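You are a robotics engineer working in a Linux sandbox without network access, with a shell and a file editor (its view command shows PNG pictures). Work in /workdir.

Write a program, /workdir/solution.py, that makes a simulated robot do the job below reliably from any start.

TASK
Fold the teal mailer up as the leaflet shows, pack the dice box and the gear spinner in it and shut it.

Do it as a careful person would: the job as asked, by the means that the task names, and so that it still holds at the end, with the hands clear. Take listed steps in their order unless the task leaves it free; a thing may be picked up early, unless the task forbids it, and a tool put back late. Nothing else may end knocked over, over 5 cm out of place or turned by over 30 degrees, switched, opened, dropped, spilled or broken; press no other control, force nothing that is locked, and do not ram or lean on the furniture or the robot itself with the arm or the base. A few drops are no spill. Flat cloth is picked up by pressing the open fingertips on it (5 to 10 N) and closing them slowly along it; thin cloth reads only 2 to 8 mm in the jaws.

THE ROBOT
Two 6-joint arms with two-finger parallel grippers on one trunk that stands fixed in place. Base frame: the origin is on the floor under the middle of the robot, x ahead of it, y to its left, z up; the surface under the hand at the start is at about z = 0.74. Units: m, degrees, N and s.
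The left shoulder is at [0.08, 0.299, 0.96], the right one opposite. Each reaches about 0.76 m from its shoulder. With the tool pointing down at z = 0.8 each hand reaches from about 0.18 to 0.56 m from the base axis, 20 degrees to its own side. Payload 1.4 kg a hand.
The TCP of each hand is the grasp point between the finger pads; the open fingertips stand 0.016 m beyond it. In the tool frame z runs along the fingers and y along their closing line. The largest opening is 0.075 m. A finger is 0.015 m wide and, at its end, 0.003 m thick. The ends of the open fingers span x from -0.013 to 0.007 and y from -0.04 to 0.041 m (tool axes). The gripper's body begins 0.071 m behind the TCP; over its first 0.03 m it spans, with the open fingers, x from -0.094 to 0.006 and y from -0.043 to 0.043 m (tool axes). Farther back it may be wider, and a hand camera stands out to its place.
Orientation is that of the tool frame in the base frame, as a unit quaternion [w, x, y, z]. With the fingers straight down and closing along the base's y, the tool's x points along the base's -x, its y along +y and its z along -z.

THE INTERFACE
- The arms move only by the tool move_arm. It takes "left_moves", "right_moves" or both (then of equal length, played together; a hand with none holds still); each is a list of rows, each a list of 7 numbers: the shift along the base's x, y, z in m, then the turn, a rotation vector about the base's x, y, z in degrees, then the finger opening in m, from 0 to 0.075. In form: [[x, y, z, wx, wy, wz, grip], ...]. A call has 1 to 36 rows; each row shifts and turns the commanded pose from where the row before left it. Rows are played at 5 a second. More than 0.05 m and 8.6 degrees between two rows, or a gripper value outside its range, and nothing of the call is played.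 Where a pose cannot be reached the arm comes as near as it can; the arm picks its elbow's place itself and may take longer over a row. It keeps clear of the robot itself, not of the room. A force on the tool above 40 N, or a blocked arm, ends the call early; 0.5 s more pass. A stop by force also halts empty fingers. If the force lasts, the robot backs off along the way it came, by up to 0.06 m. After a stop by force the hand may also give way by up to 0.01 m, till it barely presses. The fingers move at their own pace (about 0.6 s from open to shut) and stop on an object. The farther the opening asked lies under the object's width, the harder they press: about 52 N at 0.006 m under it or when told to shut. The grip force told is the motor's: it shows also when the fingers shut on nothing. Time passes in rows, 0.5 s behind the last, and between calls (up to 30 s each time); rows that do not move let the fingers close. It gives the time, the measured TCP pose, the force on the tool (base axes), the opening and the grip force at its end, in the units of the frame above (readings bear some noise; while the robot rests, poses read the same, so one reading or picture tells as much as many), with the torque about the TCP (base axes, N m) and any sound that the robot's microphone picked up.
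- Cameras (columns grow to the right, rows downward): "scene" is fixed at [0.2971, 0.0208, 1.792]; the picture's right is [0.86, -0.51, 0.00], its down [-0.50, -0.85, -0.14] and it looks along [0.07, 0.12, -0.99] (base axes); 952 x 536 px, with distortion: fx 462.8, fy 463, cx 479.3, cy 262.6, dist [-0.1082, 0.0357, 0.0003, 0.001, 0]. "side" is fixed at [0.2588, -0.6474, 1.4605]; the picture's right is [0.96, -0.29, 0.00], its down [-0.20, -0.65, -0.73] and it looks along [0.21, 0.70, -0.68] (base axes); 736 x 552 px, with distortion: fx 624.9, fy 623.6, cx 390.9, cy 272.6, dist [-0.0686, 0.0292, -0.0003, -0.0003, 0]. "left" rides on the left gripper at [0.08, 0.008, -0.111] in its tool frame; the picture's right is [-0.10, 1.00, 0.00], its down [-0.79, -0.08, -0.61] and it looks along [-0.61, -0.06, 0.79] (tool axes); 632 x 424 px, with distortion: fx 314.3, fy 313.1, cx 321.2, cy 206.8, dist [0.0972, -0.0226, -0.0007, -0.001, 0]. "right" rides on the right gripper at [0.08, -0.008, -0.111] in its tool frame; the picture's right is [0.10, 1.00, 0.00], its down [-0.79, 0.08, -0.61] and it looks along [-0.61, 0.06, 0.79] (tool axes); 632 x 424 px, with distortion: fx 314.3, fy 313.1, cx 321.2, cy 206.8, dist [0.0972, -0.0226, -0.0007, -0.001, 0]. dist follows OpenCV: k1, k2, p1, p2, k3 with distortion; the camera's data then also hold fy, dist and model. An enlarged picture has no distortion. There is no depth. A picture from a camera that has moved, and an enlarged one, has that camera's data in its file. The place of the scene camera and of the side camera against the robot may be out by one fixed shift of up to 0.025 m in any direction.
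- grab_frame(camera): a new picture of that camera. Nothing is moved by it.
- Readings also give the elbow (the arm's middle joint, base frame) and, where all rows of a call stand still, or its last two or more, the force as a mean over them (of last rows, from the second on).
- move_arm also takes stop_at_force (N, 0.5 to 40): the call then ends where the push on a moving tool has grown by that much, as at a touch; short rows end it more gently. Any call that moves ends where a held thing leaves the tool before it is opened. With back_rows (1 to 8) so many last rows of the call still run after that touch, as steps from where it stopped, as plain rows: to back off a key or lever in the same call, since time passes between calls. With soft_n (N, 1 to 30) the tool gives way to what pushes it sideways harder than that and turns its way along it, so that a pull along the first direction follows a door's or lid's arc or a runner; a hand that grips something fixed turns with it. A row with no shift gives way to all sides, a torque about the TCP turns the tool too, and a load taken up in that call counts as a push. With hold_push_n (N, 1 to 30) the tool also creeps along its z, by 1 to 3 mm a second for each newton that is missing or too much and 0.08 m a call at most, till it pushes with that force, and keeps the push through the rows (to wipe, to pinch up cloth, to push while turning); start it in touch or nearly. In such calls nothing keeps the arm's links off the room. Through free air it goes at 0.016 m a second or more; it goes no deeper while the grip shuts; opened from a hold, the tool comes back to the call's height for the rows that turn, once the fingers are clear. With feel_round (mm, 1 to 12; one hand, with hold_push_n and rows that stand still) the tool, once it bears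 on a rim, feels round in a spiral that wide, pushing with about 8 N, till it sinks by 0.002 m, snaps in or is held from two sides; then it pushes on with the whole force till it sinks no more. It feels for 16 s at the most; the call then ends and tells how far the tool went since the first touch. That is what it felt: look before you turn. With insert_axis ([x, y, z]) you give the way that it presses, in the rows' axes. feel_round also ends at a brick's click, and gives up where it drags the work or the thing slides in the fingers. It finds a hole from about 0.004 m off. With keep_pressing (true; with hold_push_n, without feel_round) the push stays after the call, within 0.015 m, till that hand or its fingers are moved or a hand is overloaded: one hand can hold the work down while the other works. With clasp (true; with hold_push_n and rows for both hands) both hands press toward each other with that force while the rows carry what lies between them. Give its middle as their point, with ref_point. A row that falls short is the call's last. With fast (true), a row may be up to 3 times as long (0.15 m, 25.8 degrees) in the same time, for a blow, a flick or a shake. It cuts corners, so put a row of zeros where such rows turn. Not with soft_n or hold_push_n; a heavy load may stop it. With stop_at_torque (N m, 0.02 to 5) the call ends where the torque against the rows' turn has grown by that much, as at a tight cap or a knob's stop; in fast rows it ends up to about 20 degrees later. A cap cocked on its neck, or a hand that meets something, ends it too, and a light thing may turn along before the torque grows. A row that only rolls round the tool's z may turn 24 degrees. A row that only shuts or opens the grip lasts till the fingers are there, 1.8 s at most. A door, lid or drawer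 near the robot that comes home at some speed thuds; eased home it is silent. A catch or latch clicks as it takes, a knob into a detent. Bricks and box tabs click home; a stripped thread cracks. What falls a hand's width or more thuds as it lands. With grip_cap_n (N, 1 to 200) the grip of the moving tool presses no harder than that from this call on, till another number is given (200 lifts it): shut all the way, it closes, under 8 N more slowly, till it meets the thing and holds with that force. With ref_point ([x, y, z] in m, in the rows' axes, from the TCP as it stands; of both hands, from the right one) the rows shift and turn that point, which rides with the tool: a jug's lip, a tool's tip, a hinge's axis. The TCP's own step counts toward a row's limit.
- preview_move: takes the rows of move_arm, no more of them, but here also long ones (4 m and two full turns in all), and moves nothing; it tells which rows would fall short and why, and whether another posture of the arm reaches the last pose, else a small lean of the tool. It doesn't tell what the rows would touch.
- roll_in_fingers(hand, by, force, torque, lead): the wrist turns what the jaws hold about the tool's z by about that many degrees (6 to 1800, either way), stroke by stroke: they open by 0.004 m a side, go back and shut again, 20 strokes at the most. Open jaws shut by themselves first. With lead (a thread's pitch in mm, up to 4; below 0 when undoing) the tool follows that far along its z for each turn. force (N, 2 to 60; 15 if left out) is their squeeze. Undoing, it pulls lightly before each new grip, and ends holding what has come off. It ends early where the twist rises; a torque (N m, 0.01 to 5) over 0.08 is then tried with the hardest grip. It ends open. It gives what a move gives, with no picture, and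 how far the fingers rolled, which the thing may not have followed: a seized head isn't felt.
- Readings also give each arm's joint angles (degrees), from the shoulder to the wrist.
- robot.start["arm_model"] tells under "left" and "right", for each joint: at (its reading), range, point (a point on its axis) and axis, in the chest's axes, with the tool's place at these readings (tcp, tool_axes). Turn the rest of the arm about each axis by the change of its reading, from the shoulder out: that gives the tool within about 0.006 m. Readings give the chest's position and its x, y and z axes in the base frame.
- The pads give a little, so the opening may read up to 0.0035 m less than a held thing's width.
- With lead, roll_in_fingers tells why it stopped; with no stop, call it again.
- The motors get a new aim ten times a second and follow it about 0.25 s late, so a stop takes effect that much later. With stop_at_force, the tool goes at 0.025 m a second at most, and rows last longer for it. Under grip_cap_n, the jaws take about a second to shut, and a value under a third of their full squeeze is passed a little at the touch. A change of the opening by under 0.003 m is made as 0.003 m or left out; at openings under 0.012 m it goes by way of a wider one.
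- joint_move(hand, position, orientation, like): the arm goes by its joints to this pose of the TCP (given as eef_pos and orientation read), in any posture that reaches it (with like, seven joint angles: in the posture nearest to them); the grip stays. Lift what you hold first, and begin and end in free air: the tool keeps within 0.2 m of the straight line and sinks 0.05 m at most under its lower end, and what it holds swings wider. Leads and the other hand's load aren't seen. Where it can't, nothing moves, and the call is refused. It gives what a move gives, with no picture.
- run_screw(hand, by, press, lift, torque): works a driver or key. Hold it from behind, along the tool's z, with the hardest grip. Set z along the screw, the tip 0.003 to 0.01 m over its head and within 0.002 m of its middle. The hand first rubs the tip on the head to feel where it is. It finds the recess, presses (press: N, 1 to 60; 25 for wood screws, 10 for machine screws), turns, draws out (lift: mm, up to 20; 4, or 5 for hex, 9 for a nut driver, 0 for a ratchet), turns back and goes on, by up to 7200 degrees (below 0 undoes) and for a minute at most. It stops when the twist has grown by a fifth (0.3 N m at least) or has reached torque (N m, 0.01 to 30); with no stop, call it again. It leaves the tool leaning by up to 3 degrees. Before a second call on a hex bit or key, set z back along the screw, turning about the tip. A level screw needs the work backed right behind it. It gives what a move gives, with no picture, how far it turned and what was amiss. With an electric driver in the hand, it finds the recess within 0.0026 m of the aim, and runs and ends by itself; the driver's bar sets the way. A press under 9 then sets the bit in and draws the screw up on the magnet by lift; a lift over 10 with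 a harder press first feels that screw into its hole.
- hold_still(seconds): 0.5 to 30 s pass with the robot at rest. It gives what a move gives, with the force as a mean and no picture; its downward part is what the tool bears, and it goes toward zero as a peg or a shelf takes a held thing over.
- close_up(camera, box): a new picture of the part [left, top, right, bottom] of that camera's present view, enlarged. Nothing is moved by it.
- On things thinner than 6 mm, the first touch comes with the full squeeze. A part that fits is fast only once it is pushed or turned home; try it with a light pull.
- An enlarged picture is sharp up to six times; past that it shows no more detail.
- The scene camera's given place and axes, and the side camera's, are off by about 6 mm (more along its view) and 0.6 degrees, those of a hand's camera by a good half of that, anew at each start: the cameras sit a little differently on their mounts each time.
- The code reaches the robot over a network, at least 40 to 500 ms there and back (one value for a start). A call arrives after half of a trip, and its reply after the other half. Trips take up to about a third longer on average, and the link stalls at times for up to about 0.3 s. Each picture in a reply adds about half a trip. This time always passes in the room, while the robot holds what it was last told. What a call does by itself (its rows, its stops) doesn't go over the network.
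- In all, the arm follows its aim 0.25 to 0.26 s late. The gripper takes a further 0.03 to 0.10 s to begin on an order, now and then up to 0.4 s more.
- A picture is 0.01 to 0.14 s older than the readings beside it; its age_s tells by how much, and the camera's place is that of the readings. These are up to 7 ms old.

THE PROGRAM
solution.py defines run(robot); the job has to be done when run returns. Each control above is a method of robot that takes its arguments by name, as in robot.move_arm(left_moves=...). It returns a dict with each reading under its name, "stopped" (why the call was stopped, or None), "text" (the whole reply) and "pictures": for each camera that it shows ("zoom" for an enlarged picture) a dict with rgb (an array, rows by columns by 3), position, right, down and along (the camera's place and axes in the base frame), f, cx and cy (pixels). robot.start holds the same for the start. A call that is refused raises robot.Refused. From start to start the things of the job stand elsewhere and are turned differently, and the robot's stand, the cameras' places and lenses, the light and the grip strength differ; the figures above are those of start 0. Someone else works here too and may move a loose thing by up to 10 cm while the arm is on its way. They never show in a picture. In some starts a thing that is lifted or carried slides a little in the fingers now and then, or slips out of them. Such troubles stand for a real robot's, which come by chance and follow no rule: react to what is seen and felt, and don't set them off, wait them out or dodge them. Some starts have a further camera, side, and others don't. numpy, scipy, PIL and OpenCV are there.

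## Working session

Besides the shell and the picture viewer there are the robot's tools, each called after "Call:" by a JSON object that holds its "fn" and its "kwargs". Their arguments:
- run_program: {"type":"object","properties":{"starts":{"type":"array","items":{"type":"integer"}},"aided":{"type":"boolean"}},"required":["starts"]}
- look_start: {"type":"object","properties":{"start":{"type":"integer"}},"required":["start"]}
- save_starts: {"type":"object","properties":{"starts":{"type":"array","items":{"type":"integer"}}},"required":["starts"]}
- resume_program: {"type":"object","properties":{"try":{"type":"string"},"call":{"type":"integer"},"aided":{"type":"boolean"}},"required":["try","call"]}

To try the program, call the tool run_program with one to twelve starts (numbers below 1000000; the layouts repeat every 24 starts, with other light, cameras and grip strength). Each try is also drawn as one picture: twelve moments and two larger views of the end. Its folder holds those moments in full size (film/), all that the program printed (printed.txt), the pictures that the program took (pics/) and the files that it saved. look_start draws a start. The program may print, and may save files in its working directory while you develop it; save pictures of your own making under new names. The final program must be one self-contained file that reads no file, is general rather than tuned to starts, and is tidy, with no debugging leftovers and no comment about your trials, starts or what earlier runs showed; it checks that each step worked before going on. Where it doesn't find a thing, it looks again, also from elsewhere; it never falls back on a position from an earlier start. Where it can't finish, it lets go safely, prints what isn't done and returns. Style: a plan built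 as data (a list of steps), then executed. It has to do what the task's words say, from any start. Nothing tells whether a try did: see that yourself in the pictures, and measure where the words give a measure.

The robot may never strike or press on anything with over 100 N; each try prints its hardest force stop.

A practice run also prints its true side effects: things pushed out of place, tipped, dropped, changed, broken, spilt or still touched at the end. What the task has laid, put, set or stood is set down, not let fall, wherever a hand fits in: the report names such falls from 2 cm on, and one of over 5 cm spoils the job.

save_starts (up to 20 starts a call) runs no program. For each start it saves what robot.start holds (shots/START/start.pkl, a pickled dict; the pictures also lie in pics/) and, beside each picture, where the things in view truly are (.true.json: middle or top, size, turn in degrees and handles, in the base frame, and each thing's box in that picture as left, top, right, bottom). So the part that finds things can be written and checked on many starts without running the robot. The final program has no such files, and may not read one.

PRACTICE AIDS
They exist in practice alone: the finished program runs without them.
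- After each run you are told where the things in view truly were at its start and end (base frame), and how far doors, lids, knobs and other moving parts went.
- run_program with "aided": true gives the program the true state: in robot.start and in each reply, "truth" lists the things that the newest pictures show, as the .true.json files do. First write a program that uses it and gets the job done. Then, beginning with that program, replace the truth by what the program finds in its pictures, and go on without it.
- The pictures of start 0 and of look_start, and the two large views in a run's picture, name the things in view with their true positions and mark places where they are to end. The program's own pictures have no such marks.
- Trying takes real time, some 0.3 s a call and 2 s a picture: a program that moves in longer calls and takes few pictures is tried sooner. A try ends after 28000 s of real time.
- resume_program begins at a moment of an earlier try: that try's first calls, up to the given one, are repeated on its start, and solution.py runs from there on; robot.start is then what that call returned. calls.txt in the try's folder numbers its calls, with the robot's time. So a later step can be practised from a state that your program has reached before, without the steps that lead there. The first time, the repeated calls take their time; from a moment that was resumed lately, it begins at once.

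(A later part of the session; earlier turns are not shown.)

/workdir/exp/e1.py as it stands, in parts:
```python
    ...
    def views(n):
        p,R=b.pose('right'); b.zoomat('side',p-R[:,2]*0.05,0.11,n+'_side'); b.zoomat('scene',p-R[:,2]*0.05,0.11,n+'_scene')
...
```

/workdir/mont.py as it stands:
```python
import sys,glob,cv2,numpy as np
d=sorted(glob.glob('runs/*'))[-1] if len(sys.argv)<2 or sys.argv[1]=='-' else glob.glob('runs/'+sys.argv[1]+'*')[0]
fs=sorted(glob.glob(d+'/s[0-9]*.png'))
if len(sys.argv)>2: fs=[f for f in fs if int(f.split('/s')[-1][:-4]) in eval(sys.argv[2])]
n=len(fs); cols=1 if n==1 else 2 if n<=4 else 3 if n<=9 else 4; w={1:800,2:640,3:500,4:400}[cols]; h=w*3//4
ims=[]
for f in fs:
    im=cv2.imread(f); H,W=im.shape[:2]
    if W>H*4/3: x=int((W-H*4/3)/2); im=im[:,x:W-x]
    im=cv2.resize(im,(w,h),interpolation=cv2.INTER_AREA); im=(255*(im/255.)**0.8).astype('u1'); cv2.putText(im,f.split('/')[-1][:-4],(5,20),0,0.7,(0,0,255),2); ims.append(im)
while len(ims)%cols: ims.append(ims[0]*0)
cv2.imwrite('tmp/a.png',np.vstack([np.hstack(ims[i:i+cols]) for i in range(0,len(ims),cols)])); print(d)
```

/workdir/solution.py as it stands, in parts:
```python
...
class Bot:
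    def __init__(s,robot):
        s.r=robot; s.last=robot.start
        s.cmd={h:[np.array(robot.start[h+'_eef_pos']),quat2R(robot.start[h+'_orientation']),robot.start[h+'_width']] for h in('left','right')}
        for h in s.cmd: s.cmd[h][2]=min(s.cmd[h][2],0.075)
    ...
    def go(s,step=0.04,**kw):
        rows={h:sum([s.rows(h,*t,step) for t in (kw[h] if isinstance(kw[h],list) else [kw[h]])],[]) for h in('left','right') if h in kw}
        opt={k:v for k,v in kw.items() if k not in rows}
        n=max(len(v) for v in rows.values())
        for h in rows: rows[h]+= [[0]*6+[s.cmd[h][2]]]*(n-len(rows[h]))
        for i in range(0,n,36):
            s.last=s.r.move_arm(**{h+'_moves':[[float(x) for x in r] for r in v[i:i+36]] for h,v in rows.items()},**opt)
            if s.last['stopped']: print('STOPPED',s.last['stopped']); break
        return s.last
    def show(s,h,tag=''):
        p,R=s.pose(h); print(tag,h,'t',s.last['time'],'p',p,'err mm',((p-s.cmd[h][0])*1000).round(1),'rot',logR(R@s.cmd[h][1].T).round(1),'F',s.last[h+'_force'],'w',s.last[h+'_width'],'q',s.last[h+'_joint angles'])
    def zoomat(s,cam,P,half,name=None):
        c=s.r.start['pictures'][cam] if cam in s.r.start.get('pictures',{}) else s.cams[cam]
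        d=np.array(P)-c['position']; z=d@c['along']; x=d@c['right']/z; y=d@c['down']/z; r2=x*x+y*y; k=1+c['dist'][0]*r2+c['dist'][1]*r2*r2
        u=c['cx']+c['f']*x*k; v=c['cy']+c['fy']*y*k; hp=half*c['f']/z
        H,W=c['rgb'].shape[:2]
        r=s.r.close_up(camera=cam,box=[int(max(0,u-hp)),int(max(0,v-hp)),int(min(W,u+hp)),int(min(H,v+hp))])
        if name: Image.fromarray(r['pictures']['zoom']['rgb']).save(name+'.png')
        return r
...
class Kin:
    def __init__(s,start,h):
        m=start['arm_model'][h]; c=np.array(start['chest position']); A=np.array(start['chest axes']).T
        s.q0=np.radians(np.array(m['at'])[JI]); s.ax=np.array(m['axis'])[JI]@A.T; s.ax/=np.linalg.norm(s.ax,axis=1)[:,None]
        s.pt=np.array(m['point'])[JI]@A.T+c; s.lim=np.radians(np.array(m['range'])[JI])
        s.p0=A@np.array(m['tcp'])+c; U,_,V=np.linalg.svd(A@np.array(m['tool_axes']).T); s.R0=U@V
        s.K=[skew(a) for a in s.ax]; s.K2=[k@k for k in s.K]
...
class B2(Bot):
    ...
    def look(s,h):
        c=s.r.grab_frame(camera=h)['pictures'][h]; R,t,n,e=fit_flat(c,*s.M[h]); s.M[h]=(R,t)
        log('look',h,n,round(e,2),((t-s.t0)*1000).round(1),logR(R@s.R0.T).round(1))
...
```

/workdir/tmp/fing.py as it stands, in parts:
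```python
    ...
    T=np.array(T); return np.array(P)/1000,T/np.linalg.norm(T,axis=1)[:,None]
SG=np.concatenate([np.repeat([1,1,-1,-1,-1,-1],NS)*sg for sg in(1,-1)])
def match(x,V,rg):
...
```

View /workdir/tmp/a.png

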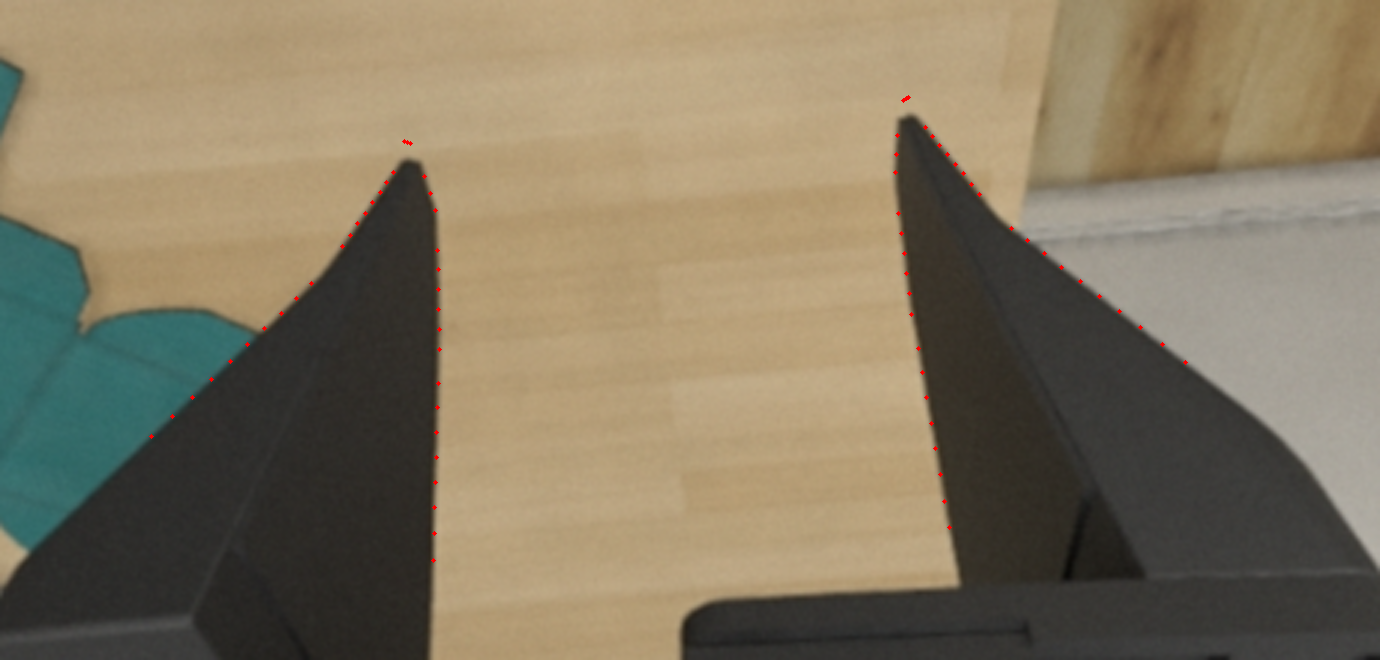

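```bash
cd /workdir; sed -i 's/np.repeat(\[1,1,-1,-1,-1,-1\],NS)/np.repeat([1,1,-1,-1,-1,1],NS)/' tmp/fing.py; sed -i 's/np.repeat(\[1,1,-1,-1,-1,1\],NS)/np.repeat([1,1,-1,-1,-1,1],NS)/' tmp/fing.py; grep -n "SG=" tmp/fing.py; python3 tmp/fing.py
```

```text
27:SG=np.concatenate([np.repeat([1,1,-1,-1,-1,1],NS)*sg for sg in(1,-1)])
left [  80.3716    7.9684 -111.2871] [-28.4404 -31.3693  91.7803]
right [  80.2746   -7.934  -111.2918] [-30.5696 -27.712   81.1192]
2 0.1 0.21 [ 0.19  0.03 -0.1   0.01 -0.08 -0.03] [2.87 1.9  3.42 0.14 0.11 0.11]
5 0.07 0.14 [-0.03  0.03 -0.02  0.02  0.02 -0.03] [2.92 1.9  3.46 0.18 0.19 0.18]
8 0.06 0.13 [-0.    0.05  0.    0.03 -0.   -0.03] [2.92 1.91 3.46 0.18 0.19 0.18]
11 0.06 0.13 [-0.    0.05 -0.01  0.03  0.   -0.02] [2.91 1.91 3.46 0.18 0.19 0.18]
[[5.06, 3.93, 13.0], [4.85, 7.29, -5.0], [4.99, 9.14, -13.0], [4.82, 19.8, -38.0], [1.98, 0.45, 16.17], [-5.02, 0.48, 16.14], [-10.32, 0.57, 11.98], [-21.47, 0.76, -0.01], [-25.09, 1.08, -4.02], [-43.5, 2.38, -24.03], [4.94, 1.0, 16.02], [5.29, 1.81, 16.03]]
[('left', array([-2.9,  0.9,  0.8, -0. ,  0.2, -0.2])), ('right', array([ 1.2, -0.5, -2.4, -0.2,  0.2, -0.1])), ('left', array([ 5.1,  5.8, -0.7, -0.1, -0.3, -0.2])), ('right', array([ 3.2,  0.7,  0.8, -0.1,  0. ,  0. ]))]
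```

```bash
cd /workdir
cat > dev/core.py <<'E'
import cv2
import numpy as np
from scipy.spatial.transform import Rotation

MM = 0.001
TABLE = 0.74
SIDES = ("left", "right")
JOINTS = [0, 1, 3, 4, 5, 6]


def turn(vector):
    """Rotation matrix of a rotation vector in degrees."""
    return Rotation.from_rotvec(np.radians(np.asarray(vector, float))).as_matrix()


def turn_of(matrix):
    """Rotation vector in degrees of a rotation matrix."""
    return np.degrees(Rotation.from_matrix(matrix).as_rotvec())


def frame(rotation=None, place=(0, 0, 0)):
    T = np.eye(4)
    if rotation is not None:
        T[:3, :3] = rotation
    T[:3, 3] = place
    return T


def inverse(T):
    return frame(T[:3, :3].T, -T[:3, :3].T @ T[:3, 3])


def apply(T, points):
    return np.asarray(points, float) @ T[:3, :3].T + T[:3, 3]


def orthonormal(matrix):
    u, _, v = np.linalg.svd(matrix)
    return u @ v


def blend(A, B, t):
    return frame(turn(t * turn_of(B[:3, :3] @ A[:3, :3].T)) @ A[:3, :3], A[:3, 3] + t * (B[:3, 3] - A[:3, 3]))


def gap(A, B):
    """Shift (m) and turn (rad) that take pose B to pose A."""
    return np.r_[A[:3, 3] - B[:3, 3], np.radians(turn_of(A[:3, :3] @ B[:3, :3].T))]


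def nudged(T, step):
    return frame(turn(np.degrees(step[3:])) @ T[:3, :3], T[:3, 3] + step[:3])


# ---------------------------------------------------------------- cameras

class View:
    """A picture with its lens and the camera's pose."""

    def __init__(self, picture):
        self.rgb = picture["rgb"]
        self.f = np.array([picture["f"], picture.get("fy", picture["f"])], float)
        self.c = np.array([picture["cx"], picture["cy"]], float)
        self.dist = np.array(picture.get("dist", np.zeros(5)), float)
        self.pose = frame(orthonormal(np.c_[picture["right"], picture["down"], picture["along"]]), picture["position"])
        self.smooth = cv2.GaussianBlur(self.rgb.astype("f4"), (0, 0), 0.7)

    def project(self, points, pose=None):
        pose = self.pose if pose is None else pose
        d = (np.asarray(points, float) - pose[:3, 3]) @ pose[:3, :3]
        z = np.maximum(d[..., 2], 1e-3)
        x, y = d[..., 0] / z, d[..., 1] / z
        k1, k2, p1, p2, k3 = self.dist
        r2 = np.minimum(x * x + y * y, 3.0)
        k = 1 + r2 * (k1 + r2 * (k2 + r2 * k3))
        return np.stack([x * k + 2 * p1 * x * y + p2 * (r2 + 2 * x * x),
                         y * k + p1 * (r2 + 2 * y * y) + 2 * p2 * x * y], -1) * self.f + self.c

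    def on_level(self, pixels, z):
        """The points at height z that these pixels show."""
        K = np.array([[self.f[0], 0, self.c[0]], [0, self.f[1], self.c[1]], [0, 0, 1]])
        xy = cv2.undistortPoints(np.asarray(pixels, float).reshape(-1, 1, 2), K, self.dist).reshape(-1, 2)
        rays = np.c_[xy, np.ones(len(xy))] @ self.pose[:3, :3].T
        return self.pose[:3, 3] + rays * ((z - self.pose[2, 3]) / rays[:, 2:])

    def sample(self, pixels, image=None):
        pixels = np.clip(pixels, -1e4, 1e4).astype("f4")
        return cv2.remap(self.smooth if image is None else image, pixels[..., 0], pixels[..., 1],
                         cv2.INTER_LINEAR, borderValue=(np.nan,) * 3)


def tealness(rgb):
    return (rgb[..., 1] + rgb[..., 2]) / 2 - rgb[..., 0]


def edge_normals(view, points, along, outward, pose=None):
    """Pixels of edge points and the edges' outward unit normals in the picture."""
    uv = view.project(points, pose)
    t = view.project(points + along * MM, pose) - uv
    n = np.c_[-t[:, 1], t[:, 0]] / (np.linalg.norm(t, axis=1)[:, None] + 1e-9)
    side = ((view.project(points + outward * MM, pose) - uv) * n).sum(1)
    return uv, n * np.where(side < 0, -1, 1)[:, None]


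def peak(score):
    """Index of each row's maximum, to a fraction, and its height."""
    i = np.arange(len(score))
    k = np.clip(score.argmax(1), 1, score.shape[1] - 2)
    a, b, c = score[i, k - 1], score[i, k], score[i, k + 1]
    part = np.where((a > 0) & (c > 0), 0.5 * (a - c) / np.minimum(a - 2 * b + c, -1e-6), 0)
    return k + np.clip(part, -1, 1), b


def pose_jacobian(view, points, normals, centre, pose=None):
    """Pixels that the points move along their normals for a shift and a turn about centre."""
    uv = view.project(points, pose)
    moves = [np.broadcast_to(e, points.shape) for e in np.eye(3)] + [np.cross(e, points - centre) for e in np.eye(3)]
    return np.stack([((view.project(points + 1e-4 * m, pose) - uv) * normals).sum(1) * 1e4 for m in moves], 1)


FINGER_EDGES = [  # from, to (x, y beyond the pad, z in mm), number of points, outward direction
    ((5.06, 3.93, 13), (4.85, 7.29, -5), 8, (0, 1, 0)),
    ((4.99, 9.14, -13), (4.82, 19.8, -38), 10, (0, 1, 0)),
    ((1.98, 0.45, 16.17), (-5.02, 0.48, 16.14), 3, (0, -1, 0)),
    ((-10.32, 0.57, 11.98), (-21.47, 0.76, 0), 6, (0, -1, 0)),
    ((-25.09, 1.08, -4.02), (-43.5, 2.38, -24.03), 8, (0, -1, 0)),
    ((5.1, 1.0, 16.02), (5.1, 1.8, 16.02), 3, (1, 0, 1)),
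]


def fit_mount(views, mount):
    """The hand camera's pose in the tool frame, from the outline of the wide open fingers."""
    points, along, outward = [], [], []
    for sign in (1, -1):
        for a, b, n, out in FINGER_EDGES:
            flip = np.array([1, sign, 1])
            points += list((np.linspace(a, b, n) + [0, 37.5, 0]) * flip * MM)
            along += [np.subtract(b, a) * flip / np.linalg.norm(np.subtract(b, a))] * n
            outward += [np.multiply(out, flip)] * n
    points, along, outward = np.array(points), np.array(along), np.array(outward, float)
    view = views[0]
    light = np.max([v.smooth.mean(2) for v in views], 0)
    prior = np.diag(1 / np.r_[[3 * MM] * 3, [np.radians(0.3)] * 3] ** 2)
    tool = frame(None, mount[:3, 3])
    start = tool
    for reach in (22, 18, 14, 10, 8, 6, 4, 3, 3, 3):
        camera = frame(mount[:3, :3])
        local = apply(frame(tool[:3, :3], tool[:3, 3] - 2 * start[:3, 3]), np.zeros(3))
        here = (points - start[:3, 3]) @ tool[:3, :3].T + local + start[:3, 3]
        uv, n = edge_normals(view, here, along, outward, camera)
        steps = np.arange(-reach - 1, reach + 1.01, 0.5)
        profile = view.sample(uv[:, None] + steps[None, :, None] * n[:, None], light)
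        k, height = peak(np.nan_to_num(profile[:, 4:] - profile[:, :-4]))
        miss = -reach + 0.5 * k
        J = pose_jacobian(view, here, n, local + start[:3, 3], camera)
        step = np.zeros(6)
        for _ in range(5):
            w = (height > 8) / (1 + ((miss - J @ step) / (reach / 6)) ** 2) / (reach / 8) ** 2
            step = np.linalg.solve(J.T @ (J * w[:, None]) + prior, J.T @ (w * miss) - prior @ gap(tool, start))
        tool = nudged(tool, step)
    seen = frame(tool[:3, :3], tool[:3, 3] - start[:3, 3] - tool[:3, :3] @ start[:3, 3])
    return inverse(seen) @ frame(mount[:3, :3]), float(np.median(np.abs(miss)))


# ---------------------------------------------------------------- the flat blank

HALF_OUTLINE = [
    (0, 264), (44.8, 264), (53, 262.4), (60.3, 257.6), (65.1, 250.3), (66.8, 242), (66.8, 210.2), (72.1, 210.2),
    (72.1, 203.4), (122.6, 185.2), (122.6, 156), (114.8, 144), (105.4, 132.4), (96.9, 124.5), (88.2, 119), (81.4, 116),
    (72.3, 114.4), (72.1, 111.8), (79.8, 111.6), (79.8, 109.2), (101.5, 107.8), (126, 93.7), (126, 58.3), (122, 54.4),
    (80, 54.4), (80, 51.5), (83.2, 51), (89, 52.5), (143.8, 52.5), (144.2, 48.2), (208.1, 45.2), (208.1, 10), (210.9, 8),
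    (210.9, -8), (208.1, -10), (208.1, -45.2), (144.2, -48.2), (143.8, -52.5), (89, -52.5), (83.2, -51), (80, -51.5),
    (80, -54.4), (122, -54.4), (126, -58.3), (126, -93.7), (101.5, -107.8), (79.8, -109.2), (79.8, -111.3),
    (11.2, -111.3), (9.7, -106.3), (5.4, -101.8), (0, -100.4)]
OUTLINE = np.array(HALF_OUTLINE + [(-x, y) for x, y in HALF_OUTLINE[-2:0:-1]]) * MM
CARD = 2.7 * MM


def outline_points():
    points, along = [], []
    for a, b in zip(OUTLINE, np.roll(OUTLINE, -1, 0)):
        length = np.linalg.norm(b - a)
        t = (b - a) / length
        for s in np.linspace(2 * MM, length - 2 * MM, int(length / (4 * MM))):
            x, y = np.abs(a + t * s) / MM
            if not (78 < x < 128 and 50 < y < 56) and x < 208.5:
                points.append([*(a + t * s), CARD])
                along.append([*t, 0])
    along = np.array(along)
    return np.array(points), along, np.cross([0, 0, 1], along)


RIM = outline_points()


def fit_blank(view, pose, reaches=(30, 20, 12, 8, 5, 3, 3), level=False):
    """Fit the flat blank's pose to its outline: pose, number of edge points, their miss in pixels."""
    teal = tealness(view.smooth)
    share = teal / (view.smooth.mean(2) + 10)
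    stiff = np.array([1e4, 1e4, 1e14, 1e14, 1e14, 1e3] if level else [1e4] * 3 + [1e3] * 3)
    for reach in reaches:
        points = apply(pose, RIM[0])
        uv, n = edge_normals(view, points, RIM[1] @ pose[:3, :3].T, RIM[2] @ pose[:3, :3].T)
        steps = np.arange(-reach - 3, reach + 3.01, 0.5)
        line = uv[:, None] + steps[None, :, None] * n[:, None]
        value, part = view.sample(line, teal), view.sample(line, share)
        fall = np.where((part[:, :-12] > 0.25) & (part[:, 12:] < -0.03), value[:, 4:-8] - value[:, 8:-4], -1)
        k, height = peak(np.nan_to_num(fall, nan=-1))
        good = (height > 5) & ((points - view.pose[:3, 3]) @ view.pose[:3, 2] > 0.03)
        miss = -reach + 0.5 * k
        J = pose_jacobian(view, points, n, pose[:3, 3])
        step = np.zeros(6)
        for _ in range(5):
            w = good / (1 + ((miss - J @ step) / max(0.5, reach / 6)) ** 2)
            step = np.linalg.solve(J.T @ (J * w[:, None]) + np.diag(stiff), J.T @ (w * miss))
        pose = nudged(pose, step)
    left = np.abs(miss - J @ step)[good]
    return pose, int((left < 1).sum()), float(np.median(left)) if len(left) else 9.0


# ---------------------------------------------------------------- the arms

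class Arm:
    """Kinematics of one arm, with what has been learnt about the errors of its readings."""

    MASSES = (1.47, 0.98, 0.47, 0.4, 0.6)
    ERROR_MEAN = np.r_[np.zeros(6), [0.05] * 6, [0.15] * 6, -0.14, [-0.04] * 5]
    ERROR_SPREAD = np.r_[0.7, 0.7, 0.7, 2, 2, 2, 0.01, 0.08, 0.15, 0.3, 0.6, 0.6, [0.1] * 6, [0.04] * 6]
    TOOL_SPREAD = np.r_[[1.5 * MM] * 3, [np.radians(0.2)] * 3]

    def __init__(self, start, side):
        model = start["arm_model"][side]
        chest = frame(orthonormal(np.array(start["chest axes"]).T), start["chest position"])
        self.side = side
        self.q0 = np.radians(np.array(model["at"])[JOINTS])
        self.limits = np.radians(np.array(model["range"])[JOINTS])
        self.axes = np.array(model["axis"])[JOINTS] @ chest[:3, :3].T
        self.axes /= np.linalg.norm(self.axes, axis=1)[:, None]
        self.points = apply(chest, np.array(model["point"])[JOINTS])
        self.home = chest @ frame(orthonormal(np.array(model["tool_axes"]).T), model["tcp"])
        self.cross = [np.cross(np.eye(3), a) for a in self.axes]
        self.errors = self.ERROR_MEAN.copy()
        self.tool = np.zeros(6)
        self.heading = np.zeros(6)
        self.lead = np.radians(np.outer([-1, 1], [0.17, 0.6, 0.4, 0.2, 0.35, 0.25]))
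        self.q = self.q0.copy()
        self.read(start)
        self.mount = inverse(self.reading) @ View(start["pictures"][side]).pose
        self.aim = self.reading
        self.goal = self.q.copy()
        self.push = np.zeros(6)
        self.grip = min(start[side + "_width"], 0.075)

    def chain(self, q):
        """Tool pose, joint axes and points on them."""
        R, t = np.eye(3), np.zeros(3)
        axes, points = np.empty((6, 3)), np.empty((6, 3))
        for i, (d, K) in enumerate(zip(q - self.q0, self.cross)):
            axes[i], points[i] = R @ self.axes[i], R @ self.points[i] + t
            R = R @ (np.eye(3) + np.sin(d) * K + (1 - np.cos(d)) * K @ K)
            t = points[i] - R @ self.points[i]
        return frame(R, t) @ self.home, axes, points

    def jacobian(self, q):
        T, axes, points = self.chain(q)
        return T, np.vstack([np.cross(axes, T[:3, 3] - points).T, axes.T])

    def features(self, q, heading):
        """What each joint's error depends on: nothing, the weight's torque, its sign, the last motion."""
        T, axes, p = self.chain(q)
        centres = np.array([(p[1] + p[2]) / 2, (p[2] + p[3]) / 2, p[4], p[5], apply(T, [-0.043, 0, -0.08])])
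        torque = np.zeros(6)
        for j in range(1, 6):
            arm = (np.array(self.MASSES[j - 1:])[:, None] * (centres[j - 1:] - p[j])).sum(0)
            torque[j] = 9.81 * (axes[j, 1] * arm[0] - axes[j, 0] * arm[1])
        return np.array([np.ones(6), torque, np.tanh(torque / 0.1), heading])

    def joint_error(self, q, heading):
        return np.radians((self.features(q, heading) * self.errors.reshape(4, 6)).sum(0))

    def true_pose(self, q, heading):
        return self.chain(q + self.joint_error(q, heading))[0] @ nudged(np.eye(4), self.tool)

    def solve(self, T, q, steps=40):
        """Joint angles near q that put the bare chain at T, and what is left over in m."""
        weight = np.array([1, 1, 1, 0.2, 0.2, 0.2])
        for _ in range(steps):
            now, J = self.jacobian(q)
            e, J = gap(T, now) * weight, J * weight[:, None]
            if np.abs(e).max() < 2e-5:
                break
            d = np.linalg.solve(J.T @ J + 1e-4 * np.eye(6), J.T @ e)
            q = np.clip(q + d * min(1, 0.4 / (np.abs(d).max() + 1e-12)), self.limits[:, 0], self.limits[:, 1])
        return q, float(np.linalg.norm(e))

    def joints_for(self, T, q, heading):
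        """The joint readings at which the tool truly is at T."""
        error = self.joint_error(q, heading)
        q, left = self.solve(T @ inverse(nudged(np.eye(4), self.tool)), q + error)
        return q - self.joint_error(q - error, heading), left

    def read(self, reply):
        w, x, y, z = reply[self.side + "_orientation"]
        self.reading = frame(Rotation.from_quat([x, y, z, w]).as_matrix(), reply[self.side + "_eef_pos"])
        q = np.radians(np.array(reply[self.side + "_joint angles"])[JOINTS])
        self.heading = np.clip(self.heading + np.degrees(q - self.q) / 0.15, -1, 1)
        self.q = q
        self.force = np.array(reply[self.side + "_force"])
        self.width = reply[self.side + "_width"]

    @property
    def pose(self):
        return self.true_pose(self.q, self.heading)


def calibrate(arms, sightings, mailers):
    """Fit both arms' errors and the mailer's poses to (side, joints, heading, mailer index, tool pose on the mailer)."""
    size = 30
    n = 2 * size + 3 * len(mailers)
    spread = np.r_[np.tile(np.r_[Arm.ERROR_SPREAD, Arm.TOOL_SPREAD], 2), [0.1, 0.1, 0.3] * len(mailers)]
    noise = np.r_[[0.7 * MM] * 3, [np.radians(0.13)] * 3]
    for _ in range(4):
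        now = np.r_[np.concatenate([np.r_[arms[s].errors - Arm.ERROR_MEAN, arms[s].tool] for s in SIDES]), np.zeros(n - 2 * size)]
        H, g, misses = np.diag(1 / spread ** 2), -now / spread ** 2, []
        for side, q, heading, index, seen in sightings:
            arm, at = arms[side], size * SIDES.index(side)
            T, M = arm.true_pose(q, heading), mailers[index]
            joint = arm.jacobian(q + arm.joint_error(q, heading))[1]
            J = np.zeros((6, n))
            J[:, at:at + 24] = np.hstack([joint * np.radians(f) for f in arm.features(q, heading)])
            J[:3, at + 24:at + 27] = J[3:, at + 27:at + 30] = T[:3, :3]
            k = 2 * size + 3 * index
            J[0, k] = J[1, k + 1] = J[5, k + 2] = -1
            J[:3, k + 2] = -np.cross([0, 0, 1], T[:3, 3] - M[:3, 3])
            miss = gap(M @ seen, T)
            w = 1 / noise ** 2 / (1 + np.mean((miss / noise) ** 2) / 9) ** 0.5
            H += J.T @ (J * w[:, None])
            g += J.T @ (w * miss)
            misses.append(miss)
        step = np.linalg.solve(H, g)
        for i, side in enumerate(SIDES):
            arms[side].errors += step[size * i:size * i + 24]
            arms[side].tool += step[size * i + 24:size * i + 30]
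        for i, (x, y, a) in enumerate(step[2 * size:].reshape(-1, 3)):
            mailers[i] = nudged(mailers[i], np.array([x, y, 0, 0, 0, a]))
    return np.array(misses)


class Rig:
    """Both arms, moved by true tool poses."""

    def __init__(self, robot):
        self.robot = robot
        self.arms = {side: Arm(robot.start, side) for side in SIDES}
        self.reply = robot.start

    def call(self, name, **arguments):
        self.reply = getattr(self.robot, name)(**arguments)
        if "left_eef_pos" in self.reply:
            for arm in self.arms.values():
                arm.read(self.reply)
        return self.reply

    def look(self, camera):
        view = View(self.call("grab_frame", camera=camera)["pictures"][camera])
        if camera in SIDES:
            view.pose = self.arms[camera].pose @ self.arms[camera].mount
        return view

    def rows(self, arm, poses, grips):
        """Rows through true poses; each joint is led by what its friction takes."""
        rows, q, heading = [], arm.goal, arm.heading
        for T, grip in zip(poses, grips):
            new, left = arm.joints_for(T, q, heading)
            if left > 0.003:
                raise OutOfReach(f"the {arm.side} hand cannot reach {T[:3, 3].round(3)}")
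            heading = np.clip(heading + np.degrees(new - q) / 0.15, -1, 1)
            arm.push = np.clip(arm.push + 8 * (new - q), arm.lead[0], arm.lead[1])
            q = new
            rows += self.rows_to(arm, q + arm.push, grip)
        arm.goal = q
        return rows

    def rows_to(self, arm, q, grip):
        aim = arm.chain(np.clip(q, arm.limits[:, 0], arm.limits[:, 1]))[0]
        step = gap(aim, arm.aim)
        arm.aim, arm.grip = aim, grip
        n = int(max(np.linalg.norm(step[:3]) / 0.049, np.degrees(np.linalg.norm(step[3:])) / 8.5)) + 1
        return [[float(v) for v in (*step[:3] / n, *np.degrees(step[3:]) / n, grip)]] * n

    def play(self, rows, **options):
        n = max(len(r) for r in rows.values())
        rows = {s: r + [[0.0] * 6 + [self.arms[s].grip]] * (n - len(r)) for s, r in rows.items()}
        for i in range(0, n, 36):
            reply = self.call("move_arm", **{s + "_moves": r[i:i + 36] for s, r in rows.items()}, **options)
            if reply["stopped"]:
                for side in rows:
                    arm = self.arms[side]
                    arm.aim, arm.goal, arm.push = arm.reading, arm.q.copy(), np.zeros(6)
                return False
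        return True

    def move(self, paths, speed=0.15, about=(0, 0, 0.016), **options):
        """paths: for each hand a list of (pose, opening); the hands pass their waypoints together."""
        pivot = frame(None, about)
        last = {s: (self.arms[s].true_pose(self.arms[s].goal, self.arms[s].heading) @ pivot, self.arms[s].grip) for s in paths}
        poses, grips = {s: [] for s in paths}, {s: [] for s in paths}
        for i in range(max(len(p) for p in paths.values())):
            ends = {}
            for s, path in paths.items():
                T, grip = path[min(i, len(path) - 1)]
                ends[s] = (last[s][0] if T is None else T @ pivot, last[s][1] if grip is None else grip)
            steps = [gap(ends[s][0], last[s][0]) for s in paths]
            n = int(max(max(np.linalg.norm(d[:3]), 0.12 * np.linalg.norm(d[3:])) / (speed / 5) for d in steps) - 1e-3) + 1
            n = max(n, int(max(np.degrees(np.linalg.norm(d[3:])) for d in steps) / 7.5) + 1)
            for s in paths:
                poses[s] += [blend(last[s][0], ends[s][0], k / n) @ inverse(pivot) for k in range(1, n + 1)]
                grips[s] += list(np.linspace(last[s][1], ends[s][1], n + 1)[1:])
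            last = ends
        return self.play({s: self.rows(self.arms[s], poses[s], grips[s]) for s in paths}, **options)

    def settle(self, sides, within=1.0 * MM, tries=3):
        """In free air: bring the hands to their goals against the joints' friction."""
        for _ in range(tries):
            rows = {}
            for side in sides:
                arm = self.arms[side]
                miss = arm.goal - arm.q
                J = arm.jacobian(arm.q)[1]
                if np.linalg.norm(J[:3] @ miss) < within and np.abs(miss).max() < np.radians(0.6):
                    continue
                held = arm.push + miss
                width = arm.lead[1] - arm.lead[0]
                for j in range(6):
                    way = int(arm.heading[j] > 0)
                    if abs(arm.heading[j]) > 0.99 and abs(arm.push[j] - arm.lead[way, j]) < 1e-4:
                        arm.lead[way, j] = held[j]
                        arm.lead[1 - way, j] = held[j] + (width[j] if way == 0 else -width[j])
                    if abs(miss[j]) > np.radians(0.08):
                        arm.push[j] = arm.lead[int(miss[j] > 0), j]
                rows[side] = self.rows_to(arm, arm.goal + arm.push, arm.grip)
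            if not rows:
                return
            self.play(rows)


class OutOfReach(Exception):
    pass
E
cat > dev/dbg.py <<'E'

import pickle, os, time
from PIL import Image
np.set_printoptions(precision=4, suppress=True, linewidth=200)
LOG=open('log.txt','w') if __name__!='offline' else None
def log(*a):
    LOG.write(' '.join(str(x) for x in a)+'\n'); LOG.flush()
def truth_pose(truth):
    m=[t for t in truth if t['name']=='teal mailer'][0]
    return frame(turn([0,0,m['yaw']]),[*m['centre'][:2],0.74])
def angles(truth):
    ab=lambda n:''.join(w[0] for w in n.split()[2:]) if 'lid' not in n else 'lid' if n.endswith('lid') else n.split()[2][0]+'wing'
    return ' '.join(sorted(f"{ab(t['name'])}={t['now']:.0f}" for t in truth if 'now' in t and abs(t['now'])>0.6))+' | '+' '.join(f"{t['centre'][0]*1000:.0f},{t['centre'][1]*1000:.0f},{t['centre'][2]*1000-741:.0f} y{t['yaw']:.0f} t{t['tilt']}" for t in truth if t['name']=='teal mailer')
STD=('time','left_','right_','chest','left joints allow','right joints allow','taken')
class Spy:
    def __init__(s,robot,n=0): s._r=robot; s.start=robot.start; s.Refused=robot.Refused; s.n=n; s.truth=[]; s.t=0
    def __getattr__(s,name):
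        def f(**kw):
            r=getattr(s._r,name)(**kw); s.n+=1; s.truth=r.get('truth',s.truth); s.t=r.get('time',s.t)
            ex=[l for l in r['text'].split('\n') if not l.startswith(STD) and name not in('close_up','preview_move')]
            if ex or r['stopped']: log('   !!',s.n,name,r['stopped'] or '',' / '.join(ex)[:300])
            return r
        return f
def TOOL(yaw,roll=0,pitch=0):
    "tool down; its x (camera side) at yaw degrees in the mailer frame; then tilted about own x / y"
    return turn([0,0,yaw])@np.diag([1.,-1,-1])@turn([roll,0,0])@turn([0,pitch,0])
TIP=np.array([-1,0,16.])
class Dev(Rig):
    nsnap=0
    def P(s,p,R,tool=TIP):
        return s.M@frame(R,(np.array(p,float)-R@np.array(tool,float))*MM)
    def at(s,h,tool=TIP):
        return (apply(inverse(s.M)@s.arms[h].pose,np.array(tool)*MM)/MM).round(1)
    def st(s,h,tag,tool=TIP):
        a=s.arms[h]; G=inverse(s.M)@a.true_pose(a.goal,a.heading)
        log(s.robot.n,tag,h[0],'at',s.at(h,tool),'err',(s.at(h,tool)-apply(G,np.array(tool)*MM)/MM).round(1),'F',(a.force@s.M[:3,:3]).round(0),'w',round(a.width*1000,1),angles(s.robot.truth))
    def snap(s,cam,p=(0,0,30),half=150):
        s.nsnap+=1
        if cam in SIDES: r=s.robot.grab_frame(camera=cam); rgb=r['pictures'][cam]['rgb']
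        else:
            v=s.fixed[cam]; P=apply(s.M,np.array(p)*MM); u=v.project(P); hp=half*MM*v.f[0]/np.linalg.norm(P-v.pose[:3,3]); H,W=v.rgb.shape[:2]
            r=s.robot.close_up(camera=cam,box=[int(max(0,u[0]-hp)),int(max(0,u[1]-hp*.75)),int(min(W,u[0]+hp)),int(min(H,u[1]+hp*.75))]); rgb=r['pictures']['zoom']['rgb']
        Image.fromarray(rgb).save(f's{s.nsnap:02d}.png'); log(s.robot.n,'  snap',s.nsnap,angles(r.get('truth',[])))
    def save(s,name):
        rb=s.robot; s.robot=None; pickle.dump((rb.n,s.__dict__),open(f'ck_{name}.pkl','wb')); s.robot=rb; log('CHECKPOINT',name,'call',rb.n)
    @classmethod
    def load(cls,robot,path):
        n,d=pickle.load(open(path,'rb')); s=cls.__new__(cls); s.__dict__.update(d); s.robot=Spy(robot,n); s.nsnap=0; return s
def dev_start(robot,n=9):
    b=Dev(Spy(robot)); b.fixed={c:View(robot.start['pictures'][c]) for c in('scene','side')}; b.M=truth_pose(robot.start['truth'])
    DOWN=np.diag([-1.,1,-1]); park={'left':frame(DOWN,[0.25,0.42,0.95]),'right':frame(DOWN,[0.25,-0.42,0.95])}
    b.move({h:[(park[h],0.075)] for h in SIDES},0.2); rng=np.random.default_rng(1); S=[]
    for h,sg in(('left',1),('right',-1)):
        a=b.arms[h]; raw=[]
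        while len(raw)<n:
            R=turn([0,0,rng.uniform(-90,90)-sg*35])@turn([rng.uniform(-35,35),rng.uniform(-40,15),0])@DOWN
            p=b.M[:3,3]+[rng.uniform(-0.13,0.12),sg*rng.uniform(-0.08,0.2),rng.uniform(0.09,0.17)]
            q2,e=a.solve(frame(R,p),a.q)
            if e>1e-4 or np.degrees(np.minimum(q2-a.limits[:,0],a.limits[:,1]-q2)).min()<12 or q2[2]>np.radians(155): continue
            cp=p+R@[0.08,0,-0.111]; al=R@[-0.5,0,0.86]; hit=cp+al*(0.74-cp[2])/al[2]
            if np.linalg.norm(hit-apply(b.M,[0,0.05,0]))>0.1: continue
            b.move({h:[(frame(R,p),0.075)]},0.22); v=b.look(h)
            M,k,e=fit_blank(v,b.M,(45,30,20,12,8,5,3,3)); raw.append((v,a.q,a.heading,inverse(M)@v.pose,k,e,a.goal+a.push-a.q))
        m0=a.mount; a.mount,e=fit_mount([r[0] for r in raw],a.mount); log(h,'mount',gap(a.mount,m0)*1000,e,[(r[4],round(r[5],2)) for r in raw])
        S+=[(h,q,hd,0,T@inverse(a.mount)) for v,q,hd,T,k,e,l in raw if k>80 and e<0.3]
        for j in range(6):
            A=np.array([[1,r[2][j]] for r in raw]); x=np.linalg.solve(A.T@A+np.eye(2),A.T@[r[6][j] for r in raw]+[0,a.lead[1,j]]); a.lead[:,j]=x[0]+np.array([-1,1])*max(x[1],0.001)
        log('lead',np.degrees(a.lead).round(2).tolist())
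        b.move({h:[(park[h],None)]},0.22)
    Ms=[b.M]; r=calibrate(b.arms,S,Ms); log('cal',(r.std(0)*1000).round(2),(gap(Ms[0],b.M)*1000).round(1)); b.M=Ms[0]; b.S=S
    for h in SIDES: log(b.arms[h].errors.round(2).tolist(),(b.arms[h].tool*1000).round(1))
    b.save('cal'); return b
E
cat > exp/e5.py <<'E'
def run(robot):
    b=dev_start(robot)
    RL=TOOL(-90); RR=TOOL(-90,-20); F=(-1,-37.5,16)
    b.move({'left':[(b.P([-45,0,60],RL),0.0),(b.P([-45,0,10],RL),0.0)],'right':[(b.P([218,25,60],RR,F),0.075),(b.P([218,25,10],RR,F),0.075)]})
    b.st('left','hover'); b.st('right','hover',F); b.settle(SIDES); b.st('left','hover'); b.st('right','hover',F)
    for z in (7,4,1,-2,-6,-12,-20):
        b.move({'left':[(b.P([-45,0,z],RL),0.0)],'right':[(b.P([218,25,z],RR,F),0.075)]}); b.st('left',z); b.st('right',z,F)
    b.snap('side',[208,25,10],60)
    b.move({'right':[(b.P([218,25,-2],RR,F),0.075)]}); b.st('right',z,F)
    for x in (212,208,204,200):
        b.move({'right':[(b.P([x,25,-2],RR,F),0.075)]}); b.st('right',x,F)
    b.snap('side',[208,25,10],60)
    for x,z in ((200,2),(200,6),(199,10),(198,15),(194,25),(185,35)):
        b.move({'right':[(b.P([x,25,z],RR,F),0.075)]}); b.st('right',(x,z),F)
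        if z in(6,15,35): b.snap('side',[190,25,10],80)
E
cat > mk.sh <<'E'
cat dev/core.py dev/dbg.py exp/$1.py > solution.py
E
sh mk.sh e5; cat > tmp/t3.py <<'E'
__name__='offline'
exec(open('dev/core.py').read()); exec(open('dev/dbg.py').read())
for s in (22,8):
    d=pickle.load(open(f'shots/{s}/start.pkl','rb'))
    for h in SIDES:
        a=Arm(d,h); m,e=fit_mount([View(d['pictures'][h])],a.mount); print(s,h,gap(m,a.mount)*[1000,1000,1000,57,57,57],e, a.features(a.q,a.heading)[1])
E
python3 tmp/t3.py
```

```text
22 left [-2.4146  1.1881  1.1849  0.0535  0.2502 -0.2299] 0.035435570403933525 [ 0.      5.6771  5.0299  0.1804 -0.011   0.0001]
22 right [ 0.4102 -0.0334 -2.534  -0.1655  0.2682 -0.1774] 0.05110449530184269 [ 0.      7.9394  5.0211  0.18    0.0061 -0.    ]
8 left [ 5.4563  5.7536 -0.755  -0.1806 -0.3403 -0.2317] 0.07360494136810303 [ 0.      5.6946  5.0054  0.1915  0.0066 -0.0001]
8 right [ 2.8669  1.2743  0.4497 -0.062   0.0854 -0.0231] 0.05646170303225517 [0.     7.5367 5.0016 0.1806 0.0021 0.    ]
```

Call:
{"fn": "run_program", "kwargs": {"starts": [22], "aided": true}}

```text
start 22: the program crashed; ended at 56 s after 39 calls; force stops 0; side effects: none; picture: runs/008_start22/film.png
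truly, at the start (base frame, m): teal mailer middle [0.38, 0.037, 0.741], turned -85.0 degrees; dice box middle [0.351, -0.26, 0.749], turned 95.0 degrees; teal mailer inside top [0.384, 0.037, 0.743], turned -85.0 degrees; gear spinner middle [0.537, 0.261, 0.748], turned 26.0 degrees; teal mailer right inner wall middle [0.397, -0.143, 0.741], turned to -0.0 degrees (shut 90.0, open 0.0); teal mailer right wall top middle [0.394, -0.11, 0.741], turned to -0.0 degrees (shut 90.0, open 0.0); teal mailer right outer wall middle [0.391, -0.076, 0.741], turned to -0.0 degrees (shut 90.0, open 0.0); teal mailer right front ear middle [0.309, -0.072, 0.741], turned to -0.0 degrees (shut 90.0, open 0.0); teal mailer right back ear middle [0.47, -0.058, 0.741], turned to 0.0 degrees (shut 90.0, open 0.0); teal mailer front wall middle [0.299, 0.03, 0.741], turned to 0.0 degrees (shut 90.0, open 0.0); teal mailer right lid wing middle [0.551, -0.042, 0.741], turned to 0.0 degrees (shut 90.0, open 0.0); teal mailer back wall middle [0.462, 0.045, 0.741], turned to -0.0 degrees (shut 90.0, open 0.0); teal mailer lid middle [0.542, 0.052, 0.741], turned to -0.0 degrees (shut 90.0, open 0.0); teal mailer left inner wall middle [0.364, 0.217, 0.741], turned to -0.0 degrees (shut 90.0, open 0.0); teal mailer left front ear middle [0.291, 0.132, 0.741], turned to -0.0 degrees (shut 90.0, open 0.0); teal mailer left outer wall middle [0.37, 0.151, 0.741], turned to -0.0 degrees (shut 90.0, open 0.0)
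truly, at the end (base frame, m): teal mailer middle [0.38, 0.037, 0.741], turned -85.0 degrees; dice box middle [0.351, -0.26, 0.749], turned 95.0 degrees; teal mailer inside top [0.384, 0.037, 0.743], turned -85.0 degrees; gear spinner middle [0.537, 0.261, 0.748], turned 26.0 degrees; teal mailer left inner wall middle [0.364, 0.217, 0.741], turned to -0.0 degrees (shut 90.0, open 0.0); teal mailer left wall top middle [0.367, 0.184, 0.741], turned to -0.0 degrees (shut 90.0, open 0.0); teal mailer left front ear middle [0.291, 0.132, 0.741], turned to -0.0 degrees (shut 90.0, open 0.0); teal mailer left outer wall middle [0.37, 0.151, 0.741], turned to -0.0 degrees (shut 90.0, open 0.0); teal mailer right inner wall middle [0.397, -0.143, 0.741], turned to -0.0 degrees (shut 90.0, open 0.0); teal mailer left back ear middle [0.451, 0.146, 0.741], turned to 0.0 degrees (shut 90.0, open 0.0); teal mailer right wall top middle [0.394, -0.11, 0.741], turned to -0.0 degrees (shut 90.0, open 0.0); teal mailer right front ear middle [0.309, -0.072, 0.741], turned to -0.0 degrees (shut 90.0, open 0.0); teal mailer right outer wall middle [0.391, -0.076, 0.741], turned to -0.0 degrees (shut 90.0, open 0.0); teal mailer left lid wing middle [0.533, 0.146, 0.741], turned to 0.0 degrees (shut 90.0, open 0.0); teal mailer front wall middle [0.299, 0.03, 0.741], turned to 0.0 degrees (shut 90.0, open 0.0)
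truly, parts that move: teal mailer right inner wall turns from 90 (shut) to 0 (open) degrees: -0 at the start, -0 to -0 on the way, -0 at the end; teal mailer right wall top turns from 90 (shut) to 0 (open) degrees: -0 at the start, -0 to -0 on the way, -0 at the end; teal mailer right outer wall turns from 90 (shut) to 0 (open) degrees: -0 at the start, -0 to -0 on the way, -0 at the end; teal mailer right front ear turns from 90 (shut) to 0 (open) degrees: -0 at the start, -0 to -0 on the way, -0 at the end; teal mailer right back ear turns from 90 (shut) to 0 (open) degrees: 0 at the start, 0 to 0 on the way, 0 at the end; teal mailer front wall turns from 90 (shut) to 0 (open) degrees: 0 at the start, 0 to 0 on the way, 0 at the end; teal mailer right lid wing turns from 90 (shut) to 0 (open) degrees: 0 at the start, 0 to 0 on the way, 0 at the end; teal mailer back wall turns from 90 (shut) to 0 (open) degrees: -0 at the start, -0 to -0 on the way, -0 at the end
Traceback (most recent call last):
  File "solution.py", line 522, in run
    b=dev_start(robot)
  File "solution.py", line 520, in dev_start
    b.save('cal'); return b
    ~~~~~~^^^^^^^
  File "solution.py", line 493, in save
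    rb=s.robot; s.robot=None; pickle.dump((rb.n,s.__dict__),open(f'ck_{name}.pkl','wb')); s.robot=rb; log('CHECKPOINT',name,'call',rb.n)
                              ~~~~~~~~~~~^^^^^^^^^^^^^^^^^^^^^^^^^^^^^^^^^^^^^^^^^^^^^^^
_pickle.PicklingError: Can't pickle <class '<run_path>.Arm'>: import of module '<run_path>' failed
```

```bash
cd /workdir; d=$(python3 mont.py); cut -c1-260 $d/log.txt | sed 's/| 380,37,0 y-85 t0//'
```

```text
Traceback (most recent call last):
  File "/workdir/mont.py", line 12, in <module>
    cv2.imwrite('tmp/a.png',np.vstack([np.hstack(ims[i:i+cols]) for i in range(0,len(ims),cols)])); print(d)
                            ~~~~~~~~~^^^^^^^^^^^^^^^^^^^^^^^^^^^^^^^^^^^^^^^^^^^^^^^^^^^^^^^^^^^^
ValueError: need at least one array to concatenate
cut: /log.txt: No such file or directory
```

View /workdir/tmp/a.png

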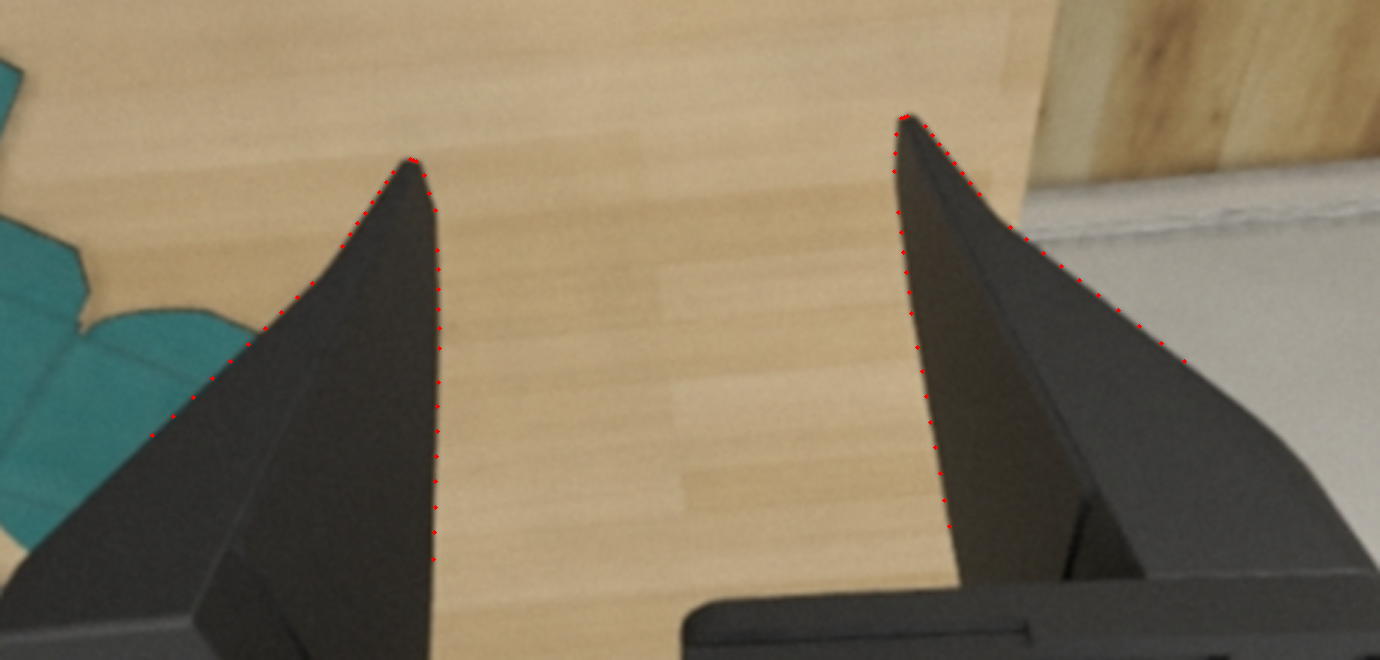

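```bash
cd /workdir; python3 - <<'E'
s=open('dev/dbg.py').read()
s=s.replace("class Dev(Rig):",'''def pack(o):
    if type(o).__module__==Rig.__module__: return {'__cls':type(o).__name__,'d':pack(o.__dict__)}
    if isinstance(o,dict): return {k:pack(v) for k,v in o.items()}
    if isinstance(o,(list,tuple)): return type(o)(pack(v) for v in o)
    return o
def unpack(o):
    if isinstance(o,dict) and '__cls' in o:
        c=globals()[o['__cls']]; x=c.__new__(c); x.__dict__.update(unpack(o['d'])); return x
    if isinstance(o,dict): return {k:unpack(v) for k,v in o.items()}
    if isinstance(o,(list,tuple)): return type(o)(unpack(v) for v in o)
    return o
class Dev(Rig):''')
s=s.replace("pickle.dump((rb.n,s.__dict__),","pickle.dump((rb.n,pack(s.__dict__)),").replace("s.__dict__.update(d); s.robot","s.__dict__.update(unpack(d)); s.robot")
s=s.replace("    b.save('cal'); return b","    b.save('cal'); log(os.getcwd(),os.path.exists('/workdir/dev/core.py')); return b")
open('dev/dbg.py','w').write(s)
s=open('mont.py').read()
s=s.replace("n=len(fs);","if not fs: print(d); sys.exit()\nn=len(fs);")
open('mont.py','w').write(s)
E
sh mk.sh e5; cat runs/008*/log.txt
```

```text
left mount [-2.2902  1.1446  1.2713  0.5363  3.2597 -4.1023] 0.08767862245440483 [(178, 0.08), (220, 0.14), (246, 0.11), (209, 0.09), (202, 0.09), (177, 0.09), (210, 0.09), (231, 0.15), (277, 0.14)]
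lead [[-0.12, -0.37, -0.27, -0.23, -0.03, -0.2], [0.26, 0.67, 0.2, -0.03, 0.15, 0.24]]
right mount [ 0.4672 -0.1532 -2.3929 -3.2472  3.566  -3.6429] 0.057601090520620346 [(227, 0.14), (196, 0.11), (260, 0.14), (176, 0.09), (201, 0.08), (272, 0.12), (226, 0.09), (194, 0.12), (155, 0.09)]
lead [[-0.25, -0.72, -0.44, -0.04, -0.36, -0.34], [0.2, 0.45, 0.36, 0.17, 0.24, 0.28]]
cal [0.81 0.73 0.83 2.36 1.88 2.47] [-2.4  6.5  0.   0.   0.  25.8]
[-0.52, 0.14, -0.22, 1.27, 2.02, -0.08, 0.05, -0.01, 0.13, 0.08, -0.42, 0.06, 0.15, 0.15, 0.15, 0.13, 0.13, 0.15, -0.16, -0.05, -0.01, -0.02, -0.03, 0.02] [-2.1 -0.7  2.  -2.7 -2.7  0.2]
[1.49, -0.28, 0.07, -1.29, 0.95, -0.9, 0.05, 0.04, -0.0, -0.05, -0.24, 0.05, 0.15, 0.14, 0.15, 0.14, 0.04, 0.15, -0.08, -0.08, 0.01, -0.01, -0.06, -0.04] [-1.7  0.8  1.9  1.8 -0.  -0.3]
```

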